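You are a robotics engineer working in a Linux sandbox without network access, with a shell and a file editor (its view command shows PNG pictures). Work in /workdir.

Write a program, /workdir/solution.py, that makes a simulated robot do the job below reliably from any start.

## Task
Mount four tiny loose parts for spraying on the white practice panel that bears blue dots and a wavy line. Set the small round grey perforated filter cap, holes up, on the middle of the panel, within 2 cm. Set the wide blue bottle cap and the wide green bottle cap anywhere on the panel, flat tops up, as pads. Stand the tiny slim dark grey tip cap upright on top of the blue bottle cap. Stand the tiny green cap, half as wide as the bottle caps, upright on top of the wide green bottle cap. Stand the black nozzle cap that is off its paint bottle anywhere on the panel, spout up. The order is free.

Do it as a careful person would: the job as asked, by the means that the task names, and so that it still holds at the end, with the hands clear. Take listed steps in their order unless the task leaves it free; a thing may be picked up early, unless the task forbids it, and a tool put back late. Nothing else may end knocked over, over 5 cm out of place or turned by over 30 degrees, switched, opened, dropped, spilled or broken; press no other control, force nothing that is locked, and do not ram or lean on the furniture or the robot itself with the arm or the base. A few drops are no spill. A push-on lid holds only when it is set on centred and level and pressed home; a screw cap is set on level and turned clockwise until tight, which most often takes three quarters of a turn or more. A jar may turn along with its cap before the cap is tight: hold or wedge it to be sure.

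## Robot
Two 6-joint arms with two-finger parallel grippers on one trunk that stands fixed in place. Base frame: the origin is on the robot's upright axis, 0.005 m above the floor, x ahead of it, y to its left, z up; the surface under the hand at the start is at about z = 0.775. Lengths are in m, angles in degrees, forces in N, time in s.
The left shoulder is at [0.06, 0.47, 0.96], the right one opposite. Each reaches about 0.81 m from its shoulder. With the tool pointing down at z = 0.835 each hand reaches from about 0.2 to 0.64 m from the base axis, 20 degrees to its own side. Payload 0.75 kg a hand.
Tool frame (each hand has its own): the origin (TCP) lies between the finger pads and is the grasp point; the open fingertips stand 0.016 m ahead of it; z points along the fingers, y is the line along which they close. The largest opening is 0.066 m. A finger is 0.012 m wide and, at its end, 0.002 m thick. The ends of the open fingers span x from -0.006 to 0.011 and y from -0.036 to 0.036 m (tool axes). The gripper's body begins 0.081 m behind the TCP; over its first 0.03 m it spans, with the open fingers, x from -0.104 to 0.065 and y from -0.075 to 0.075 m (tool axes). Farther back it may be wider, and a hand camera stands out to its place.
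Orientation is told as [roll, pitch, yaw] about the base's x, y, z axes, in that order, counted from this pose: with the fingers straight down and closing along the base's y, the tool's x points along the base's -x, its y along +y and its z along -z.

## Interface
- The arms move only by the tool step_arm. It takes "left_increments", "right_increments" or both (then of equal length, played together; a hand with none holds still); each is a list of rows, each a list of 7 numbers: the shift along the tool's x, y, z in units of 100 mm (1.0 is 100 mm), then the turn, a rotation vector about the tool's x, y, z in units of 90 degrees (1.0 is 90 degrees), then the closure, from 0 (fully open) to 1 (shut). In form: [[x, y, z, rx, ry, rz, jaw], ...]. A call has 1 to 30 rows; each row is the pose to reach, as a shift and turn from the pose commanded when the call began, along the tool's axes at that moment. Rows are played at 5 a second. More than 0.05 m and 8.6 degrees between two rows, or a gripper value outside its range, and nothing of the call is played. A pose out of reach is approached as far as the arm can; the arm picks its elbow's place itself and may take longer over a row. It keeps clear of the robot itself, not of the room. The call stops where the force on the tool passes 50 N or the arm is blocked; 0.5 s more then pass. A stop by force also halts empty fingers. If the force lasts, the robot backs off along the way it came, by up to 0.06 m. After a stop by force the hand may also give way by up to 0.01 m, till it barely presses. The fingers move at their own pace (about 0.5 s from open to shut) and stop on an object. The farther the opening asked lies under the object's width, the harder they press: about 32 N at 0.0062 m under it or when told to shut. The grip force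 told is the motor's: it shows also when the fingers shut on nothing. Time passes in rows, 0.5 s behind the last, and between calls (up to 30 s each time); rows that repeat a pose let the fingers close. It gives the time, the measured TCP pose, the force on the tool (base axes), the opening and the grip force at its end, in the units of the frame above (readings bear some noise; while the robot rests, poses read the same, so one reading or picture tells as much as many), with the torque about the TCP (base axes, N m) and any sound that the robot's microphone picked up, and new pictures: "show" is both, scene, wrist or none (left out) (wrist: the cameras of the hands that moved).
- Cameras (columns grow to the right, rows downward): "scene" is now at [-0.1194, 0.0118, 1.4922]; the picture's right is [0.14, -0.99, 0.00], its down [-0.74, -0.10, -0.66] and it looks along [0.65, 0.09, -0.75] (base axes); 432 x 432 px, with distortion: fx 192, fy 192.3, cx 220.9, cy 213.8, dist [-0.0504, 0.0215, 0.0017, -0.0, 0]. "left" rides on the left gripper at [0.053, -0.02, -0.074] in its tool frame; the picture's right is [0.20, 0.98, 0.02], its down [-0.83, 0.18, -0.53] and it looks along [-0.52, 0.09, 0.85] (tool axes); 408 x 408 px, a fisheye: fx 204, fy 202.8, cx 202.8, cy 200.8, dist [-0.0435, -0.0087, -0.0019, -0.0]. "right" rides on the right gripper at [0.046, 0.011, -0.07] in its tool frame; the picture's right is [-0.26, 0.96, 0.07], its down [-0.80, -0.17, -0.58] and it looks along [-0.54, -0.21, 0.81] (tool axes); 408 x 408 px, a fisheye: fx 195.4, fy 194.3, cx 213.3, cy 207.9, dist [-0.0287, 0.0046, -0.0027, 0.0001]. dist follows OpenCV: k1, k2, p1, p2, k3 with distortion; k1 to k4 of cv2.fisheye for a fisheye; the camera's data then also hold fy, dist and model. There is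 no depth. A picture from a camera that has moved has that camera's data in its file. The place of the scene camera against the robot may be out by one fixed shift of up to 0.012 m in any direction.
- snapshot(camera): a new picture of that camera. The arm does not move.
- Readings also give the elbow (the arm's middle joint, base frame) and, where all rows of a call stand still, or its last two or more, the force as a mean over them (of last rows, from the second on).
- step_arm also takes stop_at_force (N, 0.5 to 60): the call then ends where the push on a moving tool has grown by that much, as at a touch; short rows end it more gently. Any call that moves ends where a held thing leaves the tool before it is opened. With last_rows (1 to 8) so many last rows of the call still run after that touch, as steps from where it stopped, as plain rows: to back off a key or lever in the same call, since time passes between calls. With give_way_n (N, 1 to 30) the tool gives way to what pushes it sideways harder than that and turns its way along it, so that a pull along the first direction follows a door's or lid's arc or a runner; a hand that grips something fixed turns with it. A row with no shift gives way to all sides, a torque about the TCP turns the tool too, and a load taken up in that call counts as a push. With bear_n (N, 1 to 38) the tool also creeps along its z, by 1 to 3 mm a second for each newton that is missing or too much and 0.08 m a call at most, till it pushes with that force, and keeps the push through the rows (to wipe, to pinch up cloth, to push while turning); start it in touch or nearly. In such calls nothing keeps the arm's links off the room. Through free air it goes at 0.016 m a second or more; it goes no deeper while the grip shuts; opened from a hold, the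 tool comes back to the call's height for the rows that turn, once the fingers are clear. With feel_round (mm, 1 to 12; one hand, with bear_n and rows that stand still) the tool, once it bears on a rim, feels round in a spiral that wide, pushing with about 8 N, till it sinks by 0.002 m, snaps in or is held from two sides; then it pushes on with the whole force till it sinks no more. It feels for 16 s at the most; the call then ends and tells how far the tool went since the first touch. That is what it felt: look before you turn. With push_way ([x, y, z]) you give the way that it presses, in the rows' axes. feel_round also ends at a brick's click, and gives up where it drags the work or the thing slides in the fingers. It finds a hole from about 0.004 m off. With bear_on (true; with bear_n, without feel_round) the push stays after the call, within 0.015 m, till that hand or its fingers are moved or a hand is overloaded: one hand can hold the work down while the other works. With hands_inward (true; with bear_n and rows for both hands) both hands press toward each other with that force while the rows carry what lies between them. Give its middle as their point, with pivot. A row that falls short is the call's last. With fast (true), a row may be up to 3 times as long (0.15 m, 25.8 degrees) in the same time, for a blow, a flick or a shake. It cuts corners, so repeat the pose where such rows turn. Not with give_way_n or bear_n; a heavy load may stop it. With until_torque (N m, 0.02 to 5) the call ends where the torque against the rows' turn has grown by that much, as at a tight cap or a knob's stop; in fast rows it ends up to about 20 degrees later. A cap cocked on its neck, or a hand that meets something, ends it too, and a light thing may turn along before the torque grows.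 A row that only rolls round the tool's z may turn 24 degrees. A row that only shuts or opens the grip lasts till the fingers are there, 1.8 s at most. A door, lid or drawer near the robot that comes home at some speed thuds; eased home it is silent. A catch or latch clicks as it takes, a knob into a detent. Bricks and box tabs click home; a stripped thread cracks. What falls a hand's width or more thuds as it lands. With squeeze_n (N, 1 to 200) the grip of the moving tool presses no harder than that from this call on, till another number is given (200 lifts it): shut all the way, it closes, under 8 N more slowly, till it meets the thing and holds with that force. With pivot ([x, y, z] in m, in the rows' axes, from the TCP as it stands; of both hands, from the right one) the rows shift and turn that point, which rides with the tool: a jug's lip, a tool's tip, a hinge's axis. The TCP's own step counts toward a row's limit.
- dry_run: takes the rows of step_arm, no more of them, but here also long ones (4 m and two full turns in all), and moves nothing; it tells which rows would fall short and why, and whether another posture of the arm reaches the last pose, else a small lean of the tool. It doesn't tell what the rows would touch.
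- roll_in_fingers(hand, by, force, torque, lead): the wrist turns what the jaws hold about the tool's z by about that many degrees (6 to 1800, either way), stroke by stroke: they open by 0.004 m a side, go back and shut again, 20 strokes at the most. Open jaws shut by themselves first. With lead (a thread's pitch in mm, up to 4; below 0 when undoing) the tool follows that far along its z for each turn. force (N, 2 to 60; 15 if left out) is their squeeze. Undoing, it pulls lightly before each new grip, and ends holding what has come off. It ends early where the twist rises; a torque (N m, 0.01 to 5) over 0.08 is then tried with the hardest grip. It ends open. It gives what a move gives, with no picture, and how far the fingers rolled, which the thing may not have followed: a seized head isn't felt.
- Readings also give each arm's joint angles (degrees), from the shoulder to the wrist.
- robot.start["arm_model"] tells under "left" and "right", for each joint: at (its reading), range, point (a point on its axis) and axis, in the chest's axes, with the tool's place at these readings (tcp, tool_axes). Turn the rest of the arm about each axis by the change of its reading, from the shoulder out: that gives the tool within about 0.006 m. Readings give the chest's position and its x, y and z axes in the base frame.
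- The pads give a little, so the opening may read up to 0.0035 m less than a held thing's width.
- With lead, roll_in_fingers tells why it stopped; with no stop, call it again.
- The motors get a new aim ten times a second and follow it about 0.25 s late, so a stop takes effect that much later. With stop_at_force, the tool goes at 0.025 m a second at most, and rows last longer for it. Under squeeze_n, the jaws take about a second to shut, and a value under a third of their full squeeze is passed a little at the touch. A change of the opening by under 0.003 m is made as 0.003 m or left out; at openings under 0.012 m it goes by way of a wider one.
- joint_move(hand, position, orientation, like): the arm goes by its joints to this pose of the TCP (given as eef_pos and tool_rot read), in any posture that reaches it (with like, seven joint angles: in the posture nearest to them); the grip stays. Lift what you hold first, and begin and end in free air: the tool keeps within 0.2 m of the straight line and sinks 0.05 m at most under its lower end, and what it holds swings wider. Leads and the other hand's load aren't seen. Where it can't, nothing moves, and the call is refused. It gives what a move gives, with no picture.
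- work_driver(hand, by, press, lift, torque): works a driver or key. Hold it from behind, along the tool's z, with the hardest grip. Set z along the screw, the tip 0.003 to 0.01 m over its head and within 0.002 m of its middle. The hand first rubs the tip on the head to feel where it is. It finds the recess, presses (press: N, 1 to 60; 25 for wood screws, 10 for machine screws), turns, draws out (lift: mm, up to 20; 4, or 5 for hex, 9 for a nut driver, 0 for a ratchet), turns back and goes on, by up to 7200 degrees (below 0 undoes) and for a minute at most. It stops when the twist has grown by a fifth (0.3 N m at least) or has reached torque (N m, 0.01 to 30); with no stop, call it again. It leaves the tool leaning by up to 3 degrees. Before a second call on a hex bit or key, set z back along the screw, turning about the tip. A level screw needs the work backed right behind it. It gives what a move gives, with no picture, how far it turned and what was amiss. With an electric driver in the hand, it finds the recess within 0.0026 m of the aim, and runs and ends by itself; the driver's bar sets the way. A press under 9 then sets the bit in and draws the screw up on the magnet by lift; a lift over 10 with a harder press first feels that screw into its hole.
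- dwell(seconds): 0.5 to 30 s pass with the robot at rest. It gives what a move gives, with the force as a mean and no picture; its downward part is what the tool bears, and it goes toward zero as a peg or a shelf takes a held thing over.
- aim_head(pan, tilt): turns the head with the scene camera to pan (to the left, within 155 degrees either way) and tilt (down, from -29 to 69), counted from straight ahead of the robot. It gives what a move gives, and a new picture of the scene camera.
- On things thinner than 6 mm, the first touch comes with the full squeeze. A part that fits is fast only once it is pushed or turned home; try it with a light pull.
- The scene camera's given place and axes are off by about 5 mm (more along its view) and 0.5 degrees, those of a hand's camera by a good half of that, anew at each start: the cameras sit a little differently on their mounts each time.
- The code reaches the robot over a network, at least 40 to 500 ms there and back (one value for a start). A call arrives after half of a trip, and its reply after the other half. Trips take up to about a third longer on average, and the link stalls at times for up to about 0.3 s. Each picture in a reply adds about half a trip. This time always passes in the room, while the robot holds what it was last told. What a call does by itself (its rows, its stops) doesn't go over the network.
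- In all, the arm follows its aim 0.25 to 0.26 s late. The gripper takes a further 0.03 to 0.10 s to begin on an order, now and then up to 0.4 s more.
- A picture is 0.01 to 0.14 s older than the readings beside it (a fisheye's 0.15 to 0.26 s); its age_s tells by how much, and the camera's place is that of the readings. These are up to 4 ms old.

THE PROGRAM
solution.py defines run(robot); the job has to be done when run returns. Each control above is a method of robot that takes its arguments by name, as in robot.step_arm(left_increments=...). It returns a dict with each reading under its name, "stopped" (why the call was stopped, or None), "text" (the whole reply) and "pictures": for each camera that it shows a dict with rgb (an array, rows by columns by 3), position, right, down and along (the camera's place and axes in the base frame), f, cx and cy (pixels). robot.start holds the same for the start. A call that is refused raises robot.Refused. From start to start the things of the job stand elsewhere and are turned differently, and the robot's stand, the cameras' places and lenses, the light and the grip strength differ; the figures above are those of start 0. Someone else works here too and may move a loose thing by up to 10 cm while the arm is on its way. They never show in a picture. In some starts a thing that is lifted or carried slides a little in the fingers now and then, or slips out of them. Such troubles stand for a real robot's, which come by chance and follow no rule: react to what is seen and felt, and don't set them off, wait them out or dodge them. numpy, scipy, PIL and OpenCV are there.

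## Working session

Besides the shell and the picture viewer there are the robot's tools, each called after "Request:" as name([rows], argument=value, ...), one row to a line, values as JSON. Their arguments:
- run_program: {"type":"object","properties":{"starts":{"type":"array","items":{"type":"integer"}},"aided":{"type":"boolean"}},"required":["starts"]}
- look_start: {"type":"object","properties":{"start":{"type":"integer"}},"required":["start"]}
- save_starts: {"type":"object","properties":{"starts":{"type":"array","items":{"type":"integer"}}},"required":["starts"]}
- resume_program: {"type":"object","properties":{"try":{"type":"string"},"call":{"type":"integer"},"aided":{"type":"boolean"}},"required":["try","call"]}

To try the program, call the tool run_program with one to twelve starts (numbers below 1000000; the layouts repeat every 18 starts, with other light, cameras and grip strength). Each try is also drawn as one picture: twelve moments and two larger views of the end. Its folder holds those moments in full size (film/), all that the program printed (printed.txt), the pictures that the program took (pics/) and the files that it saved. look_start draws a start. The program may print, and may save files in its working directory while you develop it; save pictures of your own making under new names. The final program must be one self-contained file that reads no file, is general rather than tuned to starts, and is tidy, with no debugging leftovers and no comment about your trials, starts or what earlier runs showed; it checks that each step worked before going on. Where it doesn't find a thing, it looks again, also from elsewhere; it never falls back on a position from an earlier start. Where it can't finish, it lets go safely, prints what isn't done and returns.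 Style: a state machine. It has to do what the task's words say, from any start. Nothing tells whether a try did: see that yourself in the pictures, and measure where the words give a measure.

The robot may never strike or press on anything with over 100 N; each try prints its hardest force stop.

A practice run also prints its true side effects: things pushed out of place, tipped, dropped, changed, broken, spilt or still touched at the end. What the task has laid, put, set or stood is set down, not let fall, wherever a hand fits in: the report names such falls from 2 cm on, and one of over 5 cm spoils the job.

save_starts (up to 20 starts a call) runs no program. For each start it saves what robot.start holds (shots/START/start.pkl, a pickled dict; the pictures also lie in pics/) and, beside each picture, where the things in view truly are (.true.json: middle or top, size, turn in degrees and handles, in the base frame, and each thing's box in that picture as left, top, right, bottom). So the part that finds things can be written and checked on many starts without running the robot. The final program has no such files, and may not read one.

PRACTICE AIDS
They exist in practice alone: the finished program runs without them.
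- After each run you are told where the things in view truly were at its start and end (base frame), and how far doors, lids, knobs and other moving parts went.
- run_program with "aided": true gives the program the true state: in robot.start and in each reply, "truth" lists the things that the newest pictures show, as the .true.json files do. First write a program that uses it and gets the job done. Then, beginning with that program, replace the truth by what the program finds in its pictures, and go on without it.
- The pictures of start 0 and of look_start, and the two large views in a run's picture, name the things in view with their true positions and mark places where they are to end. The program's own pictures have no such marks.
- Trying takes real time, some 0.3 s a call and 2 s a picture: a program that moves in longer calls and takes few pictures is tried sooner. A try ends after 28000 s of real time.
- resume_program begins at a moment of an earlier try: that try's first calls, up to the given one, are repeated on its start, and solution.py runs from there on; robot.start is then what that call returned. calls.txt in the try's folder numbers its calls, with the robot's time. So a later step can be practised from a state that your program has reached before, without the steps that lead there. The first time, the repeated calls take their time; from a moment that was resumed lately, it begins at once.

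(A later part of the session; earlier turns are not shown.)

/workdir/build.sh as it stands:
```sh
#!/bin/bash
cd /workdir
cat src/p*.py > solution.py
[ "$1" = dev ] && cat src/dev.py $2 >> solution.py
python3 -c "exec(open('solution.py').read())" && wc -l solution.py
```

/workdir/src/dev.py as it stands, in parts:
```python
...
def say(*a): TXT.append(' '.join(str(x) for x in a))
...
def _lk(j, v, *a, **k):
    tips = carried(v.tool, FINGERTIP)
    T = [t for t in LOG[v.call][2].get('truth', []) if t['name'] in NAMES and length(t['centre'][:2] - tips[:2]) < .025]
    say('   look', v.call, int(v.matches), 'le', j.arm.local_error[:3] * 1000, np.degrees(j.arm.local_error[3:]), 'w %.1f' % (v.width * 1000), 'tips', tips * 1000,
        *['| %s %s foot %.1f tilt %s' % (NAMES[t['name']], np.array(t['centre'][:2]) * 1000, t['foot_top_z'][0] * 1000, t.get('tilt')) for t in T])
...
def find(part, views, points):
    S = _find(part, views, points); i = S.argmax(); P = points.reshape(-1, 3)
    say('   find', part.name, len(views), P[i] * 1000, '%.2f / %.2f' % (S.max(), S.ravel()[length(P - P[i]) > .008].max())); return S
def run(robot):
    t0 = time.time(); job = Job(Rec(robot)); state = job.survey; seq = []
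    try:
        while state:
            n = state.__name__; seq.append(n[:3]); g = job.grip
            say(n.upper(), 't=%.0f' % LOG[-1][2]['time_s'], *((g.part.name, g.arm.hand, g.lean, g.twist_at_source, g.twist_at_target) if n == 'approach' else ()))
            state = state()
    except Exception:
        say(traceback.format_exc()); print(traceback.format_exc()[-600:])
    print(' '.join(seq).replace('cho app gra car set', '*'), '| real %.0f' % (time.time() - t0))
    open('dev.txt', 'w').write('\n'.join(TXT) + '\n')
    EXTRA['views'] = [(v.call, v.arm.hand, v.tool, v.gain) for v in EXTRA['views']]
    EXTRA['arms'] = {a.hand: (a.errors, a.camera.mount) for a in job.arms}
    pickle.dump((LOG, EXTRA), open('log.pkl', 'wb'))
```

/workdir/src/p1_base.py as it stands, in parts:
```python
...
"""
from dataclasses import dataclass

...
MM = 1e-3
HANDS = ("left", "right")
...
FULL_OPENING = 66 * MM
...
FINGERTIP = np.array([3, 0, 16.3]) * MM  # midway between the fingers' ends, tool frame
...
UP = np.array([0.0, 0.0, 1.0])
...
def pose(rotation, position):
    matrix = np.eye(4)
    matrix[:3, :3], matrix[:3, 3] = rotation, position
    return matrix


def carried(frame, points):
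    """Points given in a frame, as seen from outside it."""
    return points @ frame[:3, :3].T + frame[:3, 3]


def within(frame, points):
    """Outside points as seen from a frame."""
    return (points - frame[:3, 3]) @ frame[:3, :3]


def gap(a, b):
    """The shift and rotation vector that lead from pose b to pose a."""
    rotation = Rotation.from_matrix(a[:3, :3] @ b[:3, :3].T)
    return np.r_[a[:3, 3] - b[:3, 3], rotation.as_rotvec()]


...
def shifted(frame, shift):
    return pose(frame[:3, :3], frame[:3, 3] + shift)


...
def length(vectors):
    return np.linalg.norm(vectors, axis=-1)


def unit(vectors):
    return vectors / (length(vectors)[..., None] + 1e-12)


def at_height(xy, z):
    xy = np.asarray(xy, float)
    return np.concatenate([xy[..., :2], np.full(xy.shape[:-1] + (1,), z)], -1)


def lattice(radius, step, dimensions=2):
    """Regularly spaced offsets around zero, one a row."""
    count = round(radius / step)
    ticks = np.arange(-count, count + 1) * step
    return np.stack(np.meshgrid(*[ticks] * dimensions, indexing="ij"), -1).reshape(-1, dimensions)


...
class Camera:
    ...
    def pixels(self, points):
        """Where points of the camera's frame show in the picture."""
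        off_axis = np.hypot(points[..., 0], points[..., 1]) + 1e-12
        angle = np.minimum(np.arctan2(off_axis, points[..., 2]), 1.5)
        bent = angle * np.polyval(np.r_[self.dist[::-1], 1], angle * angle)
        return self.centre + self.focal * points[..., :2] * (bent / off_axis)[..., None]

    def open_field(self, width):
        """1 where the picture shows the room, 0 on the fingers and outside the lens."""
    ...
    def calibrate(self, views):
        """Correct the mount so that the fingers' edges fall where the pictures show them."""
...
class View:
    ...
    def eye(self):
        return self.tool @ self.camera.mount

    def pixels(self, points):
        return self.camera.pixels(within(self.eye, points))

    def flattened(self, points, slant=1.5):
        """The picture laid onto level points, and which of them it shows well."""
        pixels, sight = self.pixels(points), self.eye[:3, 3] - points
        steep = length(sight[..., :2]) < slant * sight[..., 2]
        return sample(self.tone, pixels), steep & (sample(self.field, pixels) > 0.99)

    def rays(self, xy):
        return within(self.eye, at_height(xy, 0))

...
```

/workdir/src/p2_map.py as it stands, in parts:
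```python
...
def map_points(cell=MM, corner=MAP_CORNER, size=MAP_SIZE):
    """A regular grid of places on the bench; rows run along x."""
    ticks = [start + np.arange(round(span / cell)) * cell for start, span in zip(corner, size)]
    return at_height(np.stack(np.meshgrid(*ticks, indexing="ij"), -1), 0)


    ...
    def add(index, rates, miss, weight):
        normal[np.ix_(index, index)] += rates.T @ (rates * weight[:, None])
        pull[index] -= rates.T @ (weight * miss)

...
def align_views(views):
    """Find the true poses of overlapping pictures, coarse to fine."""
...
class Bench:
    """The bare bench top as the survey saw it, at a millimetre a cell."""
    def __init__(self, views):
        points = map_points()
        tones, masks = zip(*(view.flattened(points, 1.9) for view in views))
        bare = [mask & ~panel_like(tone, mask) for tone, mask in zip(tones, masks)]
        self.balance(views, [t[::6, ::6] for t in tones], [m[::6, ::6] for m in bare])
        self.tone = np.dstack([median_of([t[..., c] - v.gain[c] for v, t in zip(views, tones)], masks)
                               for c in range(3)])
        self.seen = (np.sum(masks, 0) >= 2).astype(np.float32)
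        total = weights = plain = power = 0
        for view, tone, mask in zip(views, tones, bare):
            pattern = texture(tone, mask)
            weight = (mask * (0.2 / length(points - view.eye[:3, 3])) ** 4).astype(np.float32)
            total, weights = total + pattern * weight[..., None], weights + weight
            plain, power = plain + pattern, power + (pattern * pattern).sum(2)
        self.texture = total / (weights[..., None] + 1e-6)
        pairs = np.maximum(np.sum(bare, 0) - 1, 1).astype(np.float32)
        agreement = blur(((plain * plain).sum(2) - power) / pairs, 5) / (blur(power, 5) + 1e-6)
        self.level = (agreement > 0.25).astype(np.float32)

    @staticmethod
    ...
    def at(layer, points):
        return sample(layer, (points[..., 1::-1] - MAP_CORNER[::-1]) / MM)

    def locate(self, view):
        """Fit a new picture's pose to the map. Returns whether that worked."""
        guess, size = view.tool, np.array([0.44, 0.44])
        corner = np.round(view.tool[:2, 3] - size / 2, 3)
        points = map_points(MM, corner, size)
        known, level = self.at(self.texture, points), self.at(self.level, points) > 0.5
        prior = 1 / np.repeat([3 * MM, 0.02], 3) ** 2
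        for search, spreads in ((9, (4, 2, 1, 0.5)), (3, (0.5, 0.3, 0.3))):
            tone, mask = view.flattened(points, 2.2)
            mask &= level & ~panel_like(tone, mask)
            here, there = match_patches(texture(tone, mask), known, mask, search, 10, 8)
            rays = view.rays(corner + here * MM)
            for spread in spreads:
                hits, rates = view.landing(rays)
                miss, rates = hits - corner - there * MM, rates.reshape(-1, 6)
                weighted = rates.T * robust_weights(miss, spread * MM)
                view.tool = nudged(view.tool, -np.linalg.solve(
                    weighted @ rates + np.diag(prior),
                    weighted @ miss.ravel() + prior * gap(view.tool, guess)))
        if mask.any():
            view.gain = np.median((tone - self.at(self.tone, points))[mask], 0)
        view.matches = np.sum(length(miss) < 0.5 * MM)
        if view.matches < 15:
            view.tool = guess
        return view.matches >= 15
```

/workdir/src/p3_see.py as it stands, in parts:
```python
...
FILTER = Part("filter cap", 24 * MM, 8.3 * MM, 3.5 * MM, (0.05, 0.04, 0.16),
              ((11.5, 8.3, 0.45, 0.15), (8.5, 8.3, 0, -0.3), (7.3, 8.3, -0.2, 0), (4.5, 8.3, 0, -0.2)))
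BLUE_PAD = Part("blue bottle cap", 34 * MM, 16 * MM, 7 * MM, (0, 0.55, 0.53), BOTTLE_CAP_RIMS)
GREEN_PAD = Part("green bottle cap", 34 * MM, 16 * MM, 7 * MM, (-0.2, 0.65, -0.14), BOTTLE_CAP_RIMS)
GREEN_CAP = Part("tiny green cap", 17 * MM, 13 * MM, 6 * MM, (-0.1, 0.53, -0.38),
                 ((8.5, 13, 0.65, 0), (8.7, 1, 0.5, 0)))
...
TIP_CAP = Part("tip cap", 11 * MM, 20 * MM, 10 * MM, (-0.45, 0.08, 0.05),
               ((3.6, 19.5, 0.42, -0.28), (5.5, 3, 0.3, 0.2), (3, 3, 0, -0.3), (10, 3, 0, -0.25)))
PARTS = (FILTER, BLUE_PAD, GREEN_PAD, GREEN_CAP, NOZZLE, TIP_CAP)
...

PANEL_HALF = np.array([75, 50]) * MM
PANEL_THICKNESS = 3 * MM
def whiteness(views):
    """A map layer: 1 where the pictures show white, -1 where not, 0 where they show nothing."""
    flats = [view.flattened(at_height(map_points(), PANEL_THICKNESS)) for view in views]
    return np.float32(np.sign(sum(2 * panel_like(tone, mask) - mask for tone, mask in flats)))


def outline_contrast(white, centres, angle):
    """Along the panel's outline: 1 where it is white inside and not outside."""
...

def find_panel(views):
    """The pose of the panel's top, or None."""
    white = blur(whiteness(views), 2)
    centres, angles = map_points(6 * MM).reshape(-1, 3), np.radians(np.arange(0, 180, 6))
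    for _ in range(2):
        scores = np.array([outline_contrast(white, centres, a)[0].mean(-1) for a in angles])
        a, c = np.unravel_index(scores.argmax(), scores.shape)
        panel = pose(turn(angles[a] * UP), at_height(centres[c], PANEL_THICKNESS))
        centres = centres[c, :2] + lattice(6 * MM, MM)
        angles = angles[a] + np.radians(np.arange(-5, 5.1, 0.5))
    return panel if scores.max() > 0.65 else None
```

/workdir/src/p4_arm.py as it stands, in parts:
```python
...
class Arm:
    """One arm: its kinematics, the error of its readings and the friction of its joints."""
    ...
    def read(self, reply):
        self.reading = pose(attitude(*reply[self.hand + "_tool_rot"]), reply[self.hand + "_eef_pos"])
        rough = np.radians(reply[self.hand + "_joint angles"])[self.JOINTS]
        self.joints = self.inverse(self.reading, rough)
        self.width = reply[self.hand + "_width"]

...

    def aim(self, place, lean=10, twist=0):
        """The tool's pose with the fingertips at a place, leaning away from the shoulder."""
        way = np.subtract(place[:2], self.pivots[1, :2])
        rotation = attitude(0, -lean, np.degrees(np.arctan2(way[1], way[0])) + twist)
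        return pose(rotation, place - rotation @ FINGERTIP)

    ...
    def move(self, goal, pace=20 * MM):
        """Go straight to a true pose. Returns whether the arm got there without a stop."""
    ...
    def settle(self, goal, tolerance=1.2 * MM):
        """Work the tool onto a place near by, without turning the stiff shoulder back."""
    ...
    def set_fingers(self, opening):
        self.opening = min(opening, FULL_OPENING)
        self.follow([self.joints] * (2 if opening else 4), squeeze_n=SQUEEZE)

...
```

View /workdir/v/a.png

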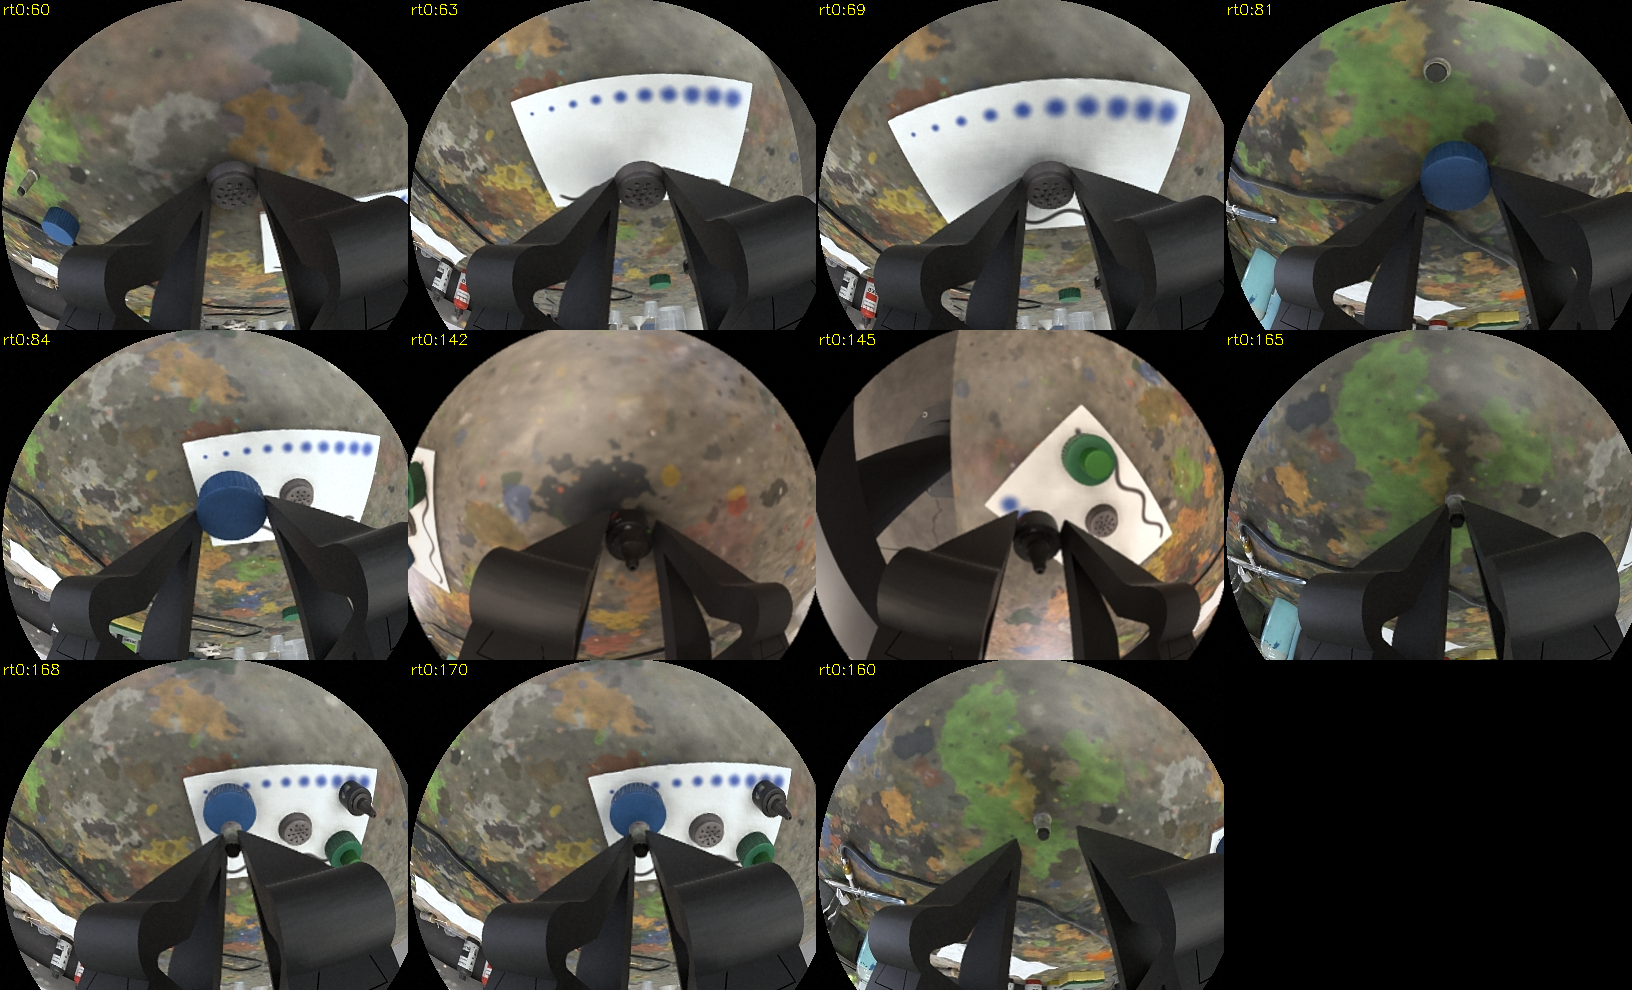

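```bash
cd /workdir && python3 - <<'E'
s=open('src/p2_map.py').read()
s=s.replace('''        self.level = (agreement > 0.25).astype(np.float32)
''','''        patches = ndimage.label(ndimage.binary_erosion(agreement > 0.25, iterations=20))[0]
        largest = np.argwhere(patches == np.bincount(patches[patches > 0]).argmax())
        core = cv2.fillConvexPoly(np.zeros_like(self.seen), cv2.convexHull(largest[:, ::-1]), 1)
        self.top = np.float32(ndimage.binary_dilation(core, iterations=20))
        self.level = self.top * (agreement > 0.25)
''').replace("np.repeat([3 * MM, 0.02], 3)","np.repeat([1.5 * MM, 0.01], 3)")
open('src/p2_map.py','w').write(s)
s=open('src/p3_see.py').read()
s=s.replace('''PANEL_HALF = ''','''def around(centre, radius, cell):
    """A level grid for seeking a part near a place, and its cells within the radius."""
    margin = radius + 22 * MM
    points = at_height(map_points(cell, centre[:2] - margin, [2 * margin] * 2), centre[2])
    return points, length(points - centre) < radius


PANEL_HALF = ''')
s=s.replace('''def find_panel(views):''','''def panel_gone(panel, view):
    """Whether a picture shows that the panel is no longer at this pose."""
    contrast, seen = outline_contrast(whiteness([view]), panel[:3, 3], np.arctan2(panel[1, 0], panel[0, 0]))
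    return seen.sum() > 16 and contrast @ seen < 0.5 * seen.sum()


def find_panel(views):''')
open('src/p3_see.py','w').write(s)
E
cat > src/p5_job.py <<'E'
# ---------------------------------------------------------------- grips

PLAY = 9 * MM           # between an open finger and the part
HOVER = 55 * MM         # the empty hand travels this far above its grip
CARRY_HEIGHT = 35 * MM  # a carried part passes at least this high over the bench
HOPELESS = 100          # the cost of a grip that cannot be made


@dataclass
class Grip:
    """How a hand holds a part that stands at a place."""

    arm: Arm
    part: Part
    foot: np.ndarray
    lean: float
    twist: float

    def tool(self, lift=0.0):
        lowest_corner = 4.5 * MM * abs(np.sin(np.radians(self.lean)))
        height = max(self.part.grip, 2.5 * MM + lowest_corner) + lift
        return self.arm.aim(self.foot + height * UP, self.lean, self.twist)


def finger_points(opening):
    """Points on the fingers' surface, tool frame."""
    return np.array([(x, side * (opening / 2 / MM + y), 16.3 - up)
                     for up in (0, 6, 12, 20, 30, 45) for side in (-1, 1)
                     for x in np.linspace(-1.5 - 0.36 * up, 7.6 + 0.25 * up, 4)
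                     for y in (0.1 * up, 2.2 + 0.43 * up)]) * MM


def clearance(points, places):
    """The least distance from some points to the parts standing at their places."""
    return min([np.maximum(length(points[:, :2] - foot[:2]) - part.diameter / 2,
                           points[:, 2] - foot[2] - part.height).min()
                for part, foot in places.items()], default=1.0)


def cheapest(options):
    return min(options, key=lambda option: option[0])


def handiest_grip(arm, part, foot, lean, others):
    """The cost and grip that best keep the fingers clear and the arm within easy reach."""
    options, fingers = [], finger_points(part.diameter + 2 * PLAY)
    for twist in range(-90, 91, 15):
        grip = Grip(arm, part, foot, lean, twist)
        stretch = arm.stretch(grip.tool(HOVER))
        room = clearance(carried(grip.tool(), fingers), others)
        cost = ((twist / 60) ** 2 + (lean / 35) ** 2 + (twist * lean / 1200) ** 2
                + (max(0, 14 * MM - room) / (5 * MM)) ** 2
                + (max(0, stretch - 0.555, 0.26 - stretch) / 0.02) ** 2
                + 20 * length(foot[:2] - arm.pivots[1, :2]))
        options.append((cost + HOPELESS * (stretch > 0.595 or room < 2 * MM), grip))
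    return cheapest(options)


def plan_transfer(arms, part, source, targets, others):
    """The grips for taking a part and for setting it on one of the targets, or None."""
    options = [(HOPELESS, None)]
    for arm in arms:
        for lean in range(0, 46, 5):
            taking_cost, taking = handiest_grip(arm, part, source, lean, others)
            for target in targets if taking_cost < HOPELESS else ():
                setting_cost, setting = handiest_grip(arm, part, target, lean, others)
                options.append((taking_cost + setting_cost, (taking, setting)))
    return cheapest(options)[1]


# ---------------------------------------------------------------- what is known of the bench

PADS = {GREEN_CAP: GREEN_PAD, TIP_CAP: BLUE_PAD}
PANEL_SPOTS = np.array([(u, v, 0) for u in (-50, 50) for v in (-25, 25)]) * MM
BETWEEN_HANDS = np.array([0.38, 0.0, 0.0])


class Scene:
    """Where the panel and the parts were last seen."""

    def __init__(self, bench):
        self.bench = bench
        self.panel, self.panel_lost = pose(np.eye(3), BETWEEN_HANDS), True
        self.places = dict.fromkeys(PARTS, BETWEEN_HANDS)
        self.lost = set(PARTS)
        self.misses = {part: [] for part in PARTS}

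    def others(self, part):
        return {other: foot for other, foot in self.places.items()
                if other != part and other not in self.lost}

    def top_of(self, part):
        return self.places[part] + part.height * UP

    def inside_panel(self, point):
        """How far a point lies within the panel's outline."""
        return (PANEL_HALF - abs(within(self.panel, point)[:2])).min()

    def identify(self, views):
        """Seek everything that is lost in a set of pictures."""
        if self.panel_lost:
            panel = find_panel(views)
            if panel is None:
                return
            self.panel, self.panel_lost = panel, False
        for part in [part for part in PARTS if part in self.lost]:
            grids = [(map_points(), self.bench.top), around(self.panel[:3, 3], 0.09, MM)]
            if part in PADS:
                grids += [around(self.top_of(pad), pad.diameter / 2, MM) for pad in PADS.values()]
            options = [(-0.45, None)]
            for points, allowed in grids:
                scores = find(part, views, points) * allowed
                for miss in self.misses[part]:
                    scores -= 0.1 * (length(points - miss) < 6 * MM)
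                options.append((-scores.max(), points.reshape(-1, 3)[scores.argmax()]))
            foot = cheapest(options)[1]
            if foot is not None:
                if foot[2] <= PANEL_THICKNESS:
                    foot = at_height(foot, PANEL_THICKNESS * (self.inside_panel(foot) > 0))
                self.places[part] = foot
                self.lost.remove(part)

    def confirm(self, part, views, radius=12 * MM):
        """Measure a part's place in close pictures. Returns whether it stands there."""
        points, near = around(self.places[part], radius, MM / 2)
        scores = find(part, views, points) * near
        if scores.max() > 0.5:
            self.places[part] = points.reshape(-1, 3)[scores.argmax()]
            self.lost.discard(part)
        else:
            self.lose(part)
        return part not in self.lost

    def lose(self, part):
        self.lost.add(part)
        self.misses[part].append(self.places[part])

    def review(self, view, held):
        """Note what a picture should show plainly and does not."""
        self.panel_lost |= panel_gone(self.panel, view)
        for part, foot in self.others(held).items():
            outline = foot + lattice(1, 1, 3) * [part.diameter / 2, part.diameter / 2, part.height]
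            if view.flattened(outline, 1.1)[1].all():
                points, near = around(foot, 5 * MM, MM)
                if find(part, [view], points)[near].max() < 0.35:
                    self.lost.add(part)

    def mounted(self, part):
        if part in self.lost or self.panel_lost:
            return False
        foot = self.places[part]
        if part in PADS:
            pad = PADS[part]
            return self.mounted(pad) and length(foot - self.top_of(pad)) < (pad.diameter - part.diameter) / 2
        from_middle = length(foot - self.panel[:3, 3])
        if part == FILTER:
            return from_middle < 10 * MM
        return from_middle > 40 * MM and self.inside_panel(foot) > part.diameter / 2

    def free(self, part, spots):
        return [spot for spot in spots
                if all(length(spot[:2] - foot[:2]) > (part.diameter + other.diameter) / 2 + 6 * MM
                       for other, foot in self.others(part).items())]

    def targets(self, part):
        if part in PADS:
            return [self.top_of(PADS[part])] if self.mounted(PADS[part]) else []
        return self.free(part, [self.panel[:3, 3]] if part == FILTER else carried(self.panel, PANEL_SPOTS))

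    def stopovers(self, part):
        """Bare places that both hands reach."""
        return [spot for spot in self.free(part, BETWEEN_HANDS + at_height(lattice(0.05, 0.05), 0))
                if self.inside_panel(spot) < -30 * MM and self.bench.at(self.bench.level, spot) > 0.5]


# ---------------------------------------------------------------- the job

# Places for the left hand's fingertips; the right hand's are their mirror images.
LOOKOUTS = [(x, y, 0.115) for y, row in ((0.29, (0.24, 0.32, 0.40, 0.47)),
                                        (0.17, (0.50, 0.41, 0.32, 0.24)),
                                        (0.05, (0.24, 0.32, 0.40, 0.47))) for x in row]
PARKING = (0.28, 0.38, 0.21)
MOST_ATTEMPTS = 6       # at moving one part
MOST_SEARCHES = 4       # for one thing
MOST_INSPECTIONS = 4


class Job:
    """The state machine: each state is a method that returns the next one."""

    def __init__(self, robot):
        self.arms = [Arm(robot, hand) for hand in HANDS]
        self.lookouts = [(arm, arm.on_own_side(place)) for arm in self.arms for place in LOOKOUTS]
        self.arm = None         # the one that is out over the bench
        self.scene = self.taking = self.setting = None
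        self.held = None        # the part in the fingers
        self.offset = None      # from the grip as planned to the grip as made
        self.tries = Counter()

    def park(self, arm):
        arm.opening = FULL_OPENING
        arm.move(arm.aim(arm.on_own_side(PARKING), 0), 25 * MM)

    def take_turn(self, arm):
        if self.arm not in (None, arm):
            self.park(self.arm)
        self.arm = arm

    def sweep(self, lookouts):
        views = []
        for arm, place in lookouts:
            self.take_turn(arm)
            arm.opening = FULL_OPENING
            arm.move(arm.aim(place), 25 * MM)
            views.append(arm.view())
        return views

    def look(self):
        """Take a picture, and bring the hand's pose and the scene up to date."""
        view = self.arm.view()
        if self.held:
            view.hide(self.held.diameter / 2 + 3 * MM)
        if self.scene.bench.locate(view):
            self.arm.local_error += gap(view.tool, self.arm.tool())
        self.scene.review(view, self.held)
        return view

    def let_go(self):
        """Open the fingers and raise the hand."""
        self.held = None
        self.arm.set_fingers(self.taking.part.diameter + 2 * PLAY)
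        tool = self.arm.tool()
        self.arm.move(shifted(tool, (HOVER + 10 * MM - carried(tool, FINGERTIP)[2]) * UP), 8 * MM)

    def lost_hold(self):
        return self.arm.width < 0.4 * self.taking.part.diameter

    def survey(self):
        """Map the bench and find the things on it."""
        for arm in self.arms:
            self.park(arm)
        views = self.sweep(self.lookouts)
        for arm in self.arms:
            arm.camera.calibrate([view for view in views if view.arm is arm])
        for view in views:
            view.field = view.camera.open_field(view.width)
        align_views(views)
        self.scene = Scene(Bench(views))
        self.scene.identify(views)
        return self.choose

    def sought(self):
        """The lost things that are still worth a search, with their last places."""
        scene = self.scene
        things = {part: scene.places[part] for part in PARTS if part in scene.lost}
        if scene.panel_lost:
            things = {"panel": scene.panel[:3, 3]}
        return {thing: place for thing, place in things.items()
                if self.tries["search", thing] < MOST_SEARCHES}

    def choose(self):
        """Decide what to do next."""
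        scene = self.scene
        if self.sought():
            return self.search
        if scene.panel_lost:
            return self.finish
        for part in PARTS:
            if part in scene.lost or scene.mounted(part) or self.tries["move", part] >= MOST_ATTEMPTS:
                continue
            for targets in (scene.targets(part), scene.stopovers(part)) if scene.targets(part) else ():
                plan = plan_transfer(self.arms, part, scene.places[part], targets, scene.others(part))
                if plan:
                    self.taking, self.setting = plan
                    self.tries["move", part] += 1
                    return self.approach
        return self.inspect if self.tries["inspect"] < MOST_INSPECTIONS else self.finish

    def search(self):
        """Look for a lost thing round its last place, each time from more places."""
        thing, last_place = next(iter(self.sought().items()))
        self.tries["search", thing] += 1
        nearest = np.argsort([length(place - last_place) for _, place in self.lookouts])
        chosen = [self.lookouts[k] for k in sorted(nearest[:8 * self.tries["search", thing]])]
        views = self.sweep(sorted(chosen, key=lambda lookout: lookout[0] is not self.arm))
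        self.scene.identify([view for view in views if self.scene.bench.locate(view)])
        return self.choose

    def approach(self):
        """Bring the open fingers over the part, measuring its place on the way down."""
        grip, scene = self.taking, self.scene
        self.take_turn(grip.arm)
        for lift, opening, pace in ((HOVER, FULL_OPENING, 20 * MM),
                                    (22 * MM, grip.part.diameter + 2 * PLAY, 8 * MM)):
            self.arm.opening = opening
            if not self.arm.move(grip.tool(lift), pace):
                return self.withdraw
            if not scene.confirm(grip.part, [self.look()]) or self.sought():
                return self.withdraw
            if length(scene.places[grip.part] - grip.foot) > 4 * MM:
                return self.withdraw
            grip.foot = scene.places[grip.part]
        return self.grasp

    def grasp(self):
        """Close the fingers on the part."""
        arm, part, goal = self.arm, self.taking.part, self.taking.tool()
        if not (arm.move(goal, 6 * MM) and arm.settle(goal)):
            return self.withdraw
        arm.set_fingers(0)
        if self.lost_hold() or arm.width > part.diameter + 5 * MM:
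            self.scene.lose(part)
            return self.withdraw
        self.held, self.offset = part, np.linalg.inv(goal) @ arm.tool()
        self.offset[1, 3] = 0       # the closing fingers have centred the part
        return self.carry

    def carry(self):
        """Take the part over its target, and see that the target is still there."""
        taking, setting, scene = self.taking, self.setting, self.scene
        way = np.linspace(taking.foot, setting.foot, 40)[:, :2]
        height = max([CARRY_HEIGHT] + [
            foot[2] + other.height + 12 * MM for other, foot in scene.others(self.held).items()
            if length(way - foot[:2]).min() < (self.held.diameter + other.diameter) / 2 + 12 * MM])
        for grip, pace in ((taking, 8 * MM), (setting, 12 * MM)):
            arrived = self.arm.move(grip.tool(height - grip.foot[2]) @ self.offset, pace)
            if not arrived or self.lost_hold():
                return self.recover
        view, pad = self.look(), PADS.get(self.held)
        if pad and length(setting.foot - scene.top_of(pad)) < MM and scene.confirm(pad, [view]):
            setting.foot = scene.top_of(pad)
        return self.set_down

    def set_down(self):
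        """Lower the part until it stands, let go, and see where it is."""
        arm, part, goal = self.arm, self.held, self.setting.tool() @ self.offset
        if not arm.move(goal, 5 * MM) or self.lost_hold():
            return self.recover
        arm.settle(goal)
        self.look()
        self.scene.places[part] = self.setting.foot
        self.let_go()
        self.scene.confirm(part, [self.look()])
        return self.choose

    def recover(self):
        """The part has left the fingers: see where it fell."""
        part, tips = self.held, carried(self.arm.tool(), FINGERTIP)
        self.scene.places[part] = at_height(tips, PANEL_THICKNESS * (self.scene.inside_panel(tips) > 0))
        self.let_go()
        self.scene.confirm(part, [self.look()], 40 * MM)
        return self.choose

    def withdraw(self):
        self.let_go()
        return self.choose

    def inspect(self):
        """See from both sides that everything mounted still stands."""
        self.tries["inspect"] += 1
        scene = self.scene
        mounted = [part for part in PARTS if scene.mounted(part)]
        nearest = np.argsort([length(place - scene.panel[:3, 3]) for _, place in self.lookouts])
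        chosen = [self.lookouts[k] for k in sorted(nearest[:4])]
        views = self.sweep(sorted(chosen, key=lambda lookout: lookout[0] is not self.arm))
        for view in views:
            scene.bench.locate(view)
            scene.panel_lost |= panel_gone(scene.panel, view)
        for part in mounted:
            scene.confirm(part, views)
        return self.finish if all(map(scene.mounted, mounted)) else self.choose

    def finish(self):
        """Take the hands away and tell what is left undone."""
        self.take_turn(None)
        for part in PARTS:
            if not self.scene.mounted(part):
                print(f"Not done: the {part.name} is not mounted.")


def run(robot):
    state = Job(robot).survey
    while state:
        state = state()
E
python3 - <<'E'
s=open('/workdir/src/p1_base.py').read()
s=s.replace("from dataclasses","from collections import Counter\nfrom dataclasses")
s=s.replace('''    def rays(self, xy):''','''    def hide(self, radius):
        """Leave out a thing that is held between the fingertips."""
        ball = FINGERTIP + radius * unit(lattice(1, 1, 3))
        outline = self.camera.pixels(within(self.camera.mount, ball)).round().astype(np.int32)
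        cv2.fillConvexPoly(self.field, cv2.convexHull(outline), 0)

    def rays(self, xy):''')
open('/workdir/src/p1_base.py','w').write(s)
s=open('/workdir/src/p4_arm.py').read()
s=s.replace('''    def aim(self''','''    def on_own_side(self, place):
        return np.multiply(place, [1, np.sign(self.pivots[1, 1]), 1])

    def aim(self''')
open('/workdir/src/p4_arm.py','w').write(s)
s=open('/workdir/src/dev.py').read()
s=s.replace("g = job.grip","g = job.taking").replace("g.twist_at_source, g.twist_at_target","g.twist, job.setting.twist")
s=s.replace("    say('   find', part.name, len(views),","    say('   find' if len(points) > 60 else '   rev', part.name, len(views),")
s=s.replace("length(t['centre'][:2] - tips[:2]) < .025]","length(t['centre'][:2] - tips[:2]) < .035 and t['name'][0] != 'p']")
open('/workdir/src/dev.py','w').write(s)
E
./build.sh dev
```

```text
1103 solution.py
```

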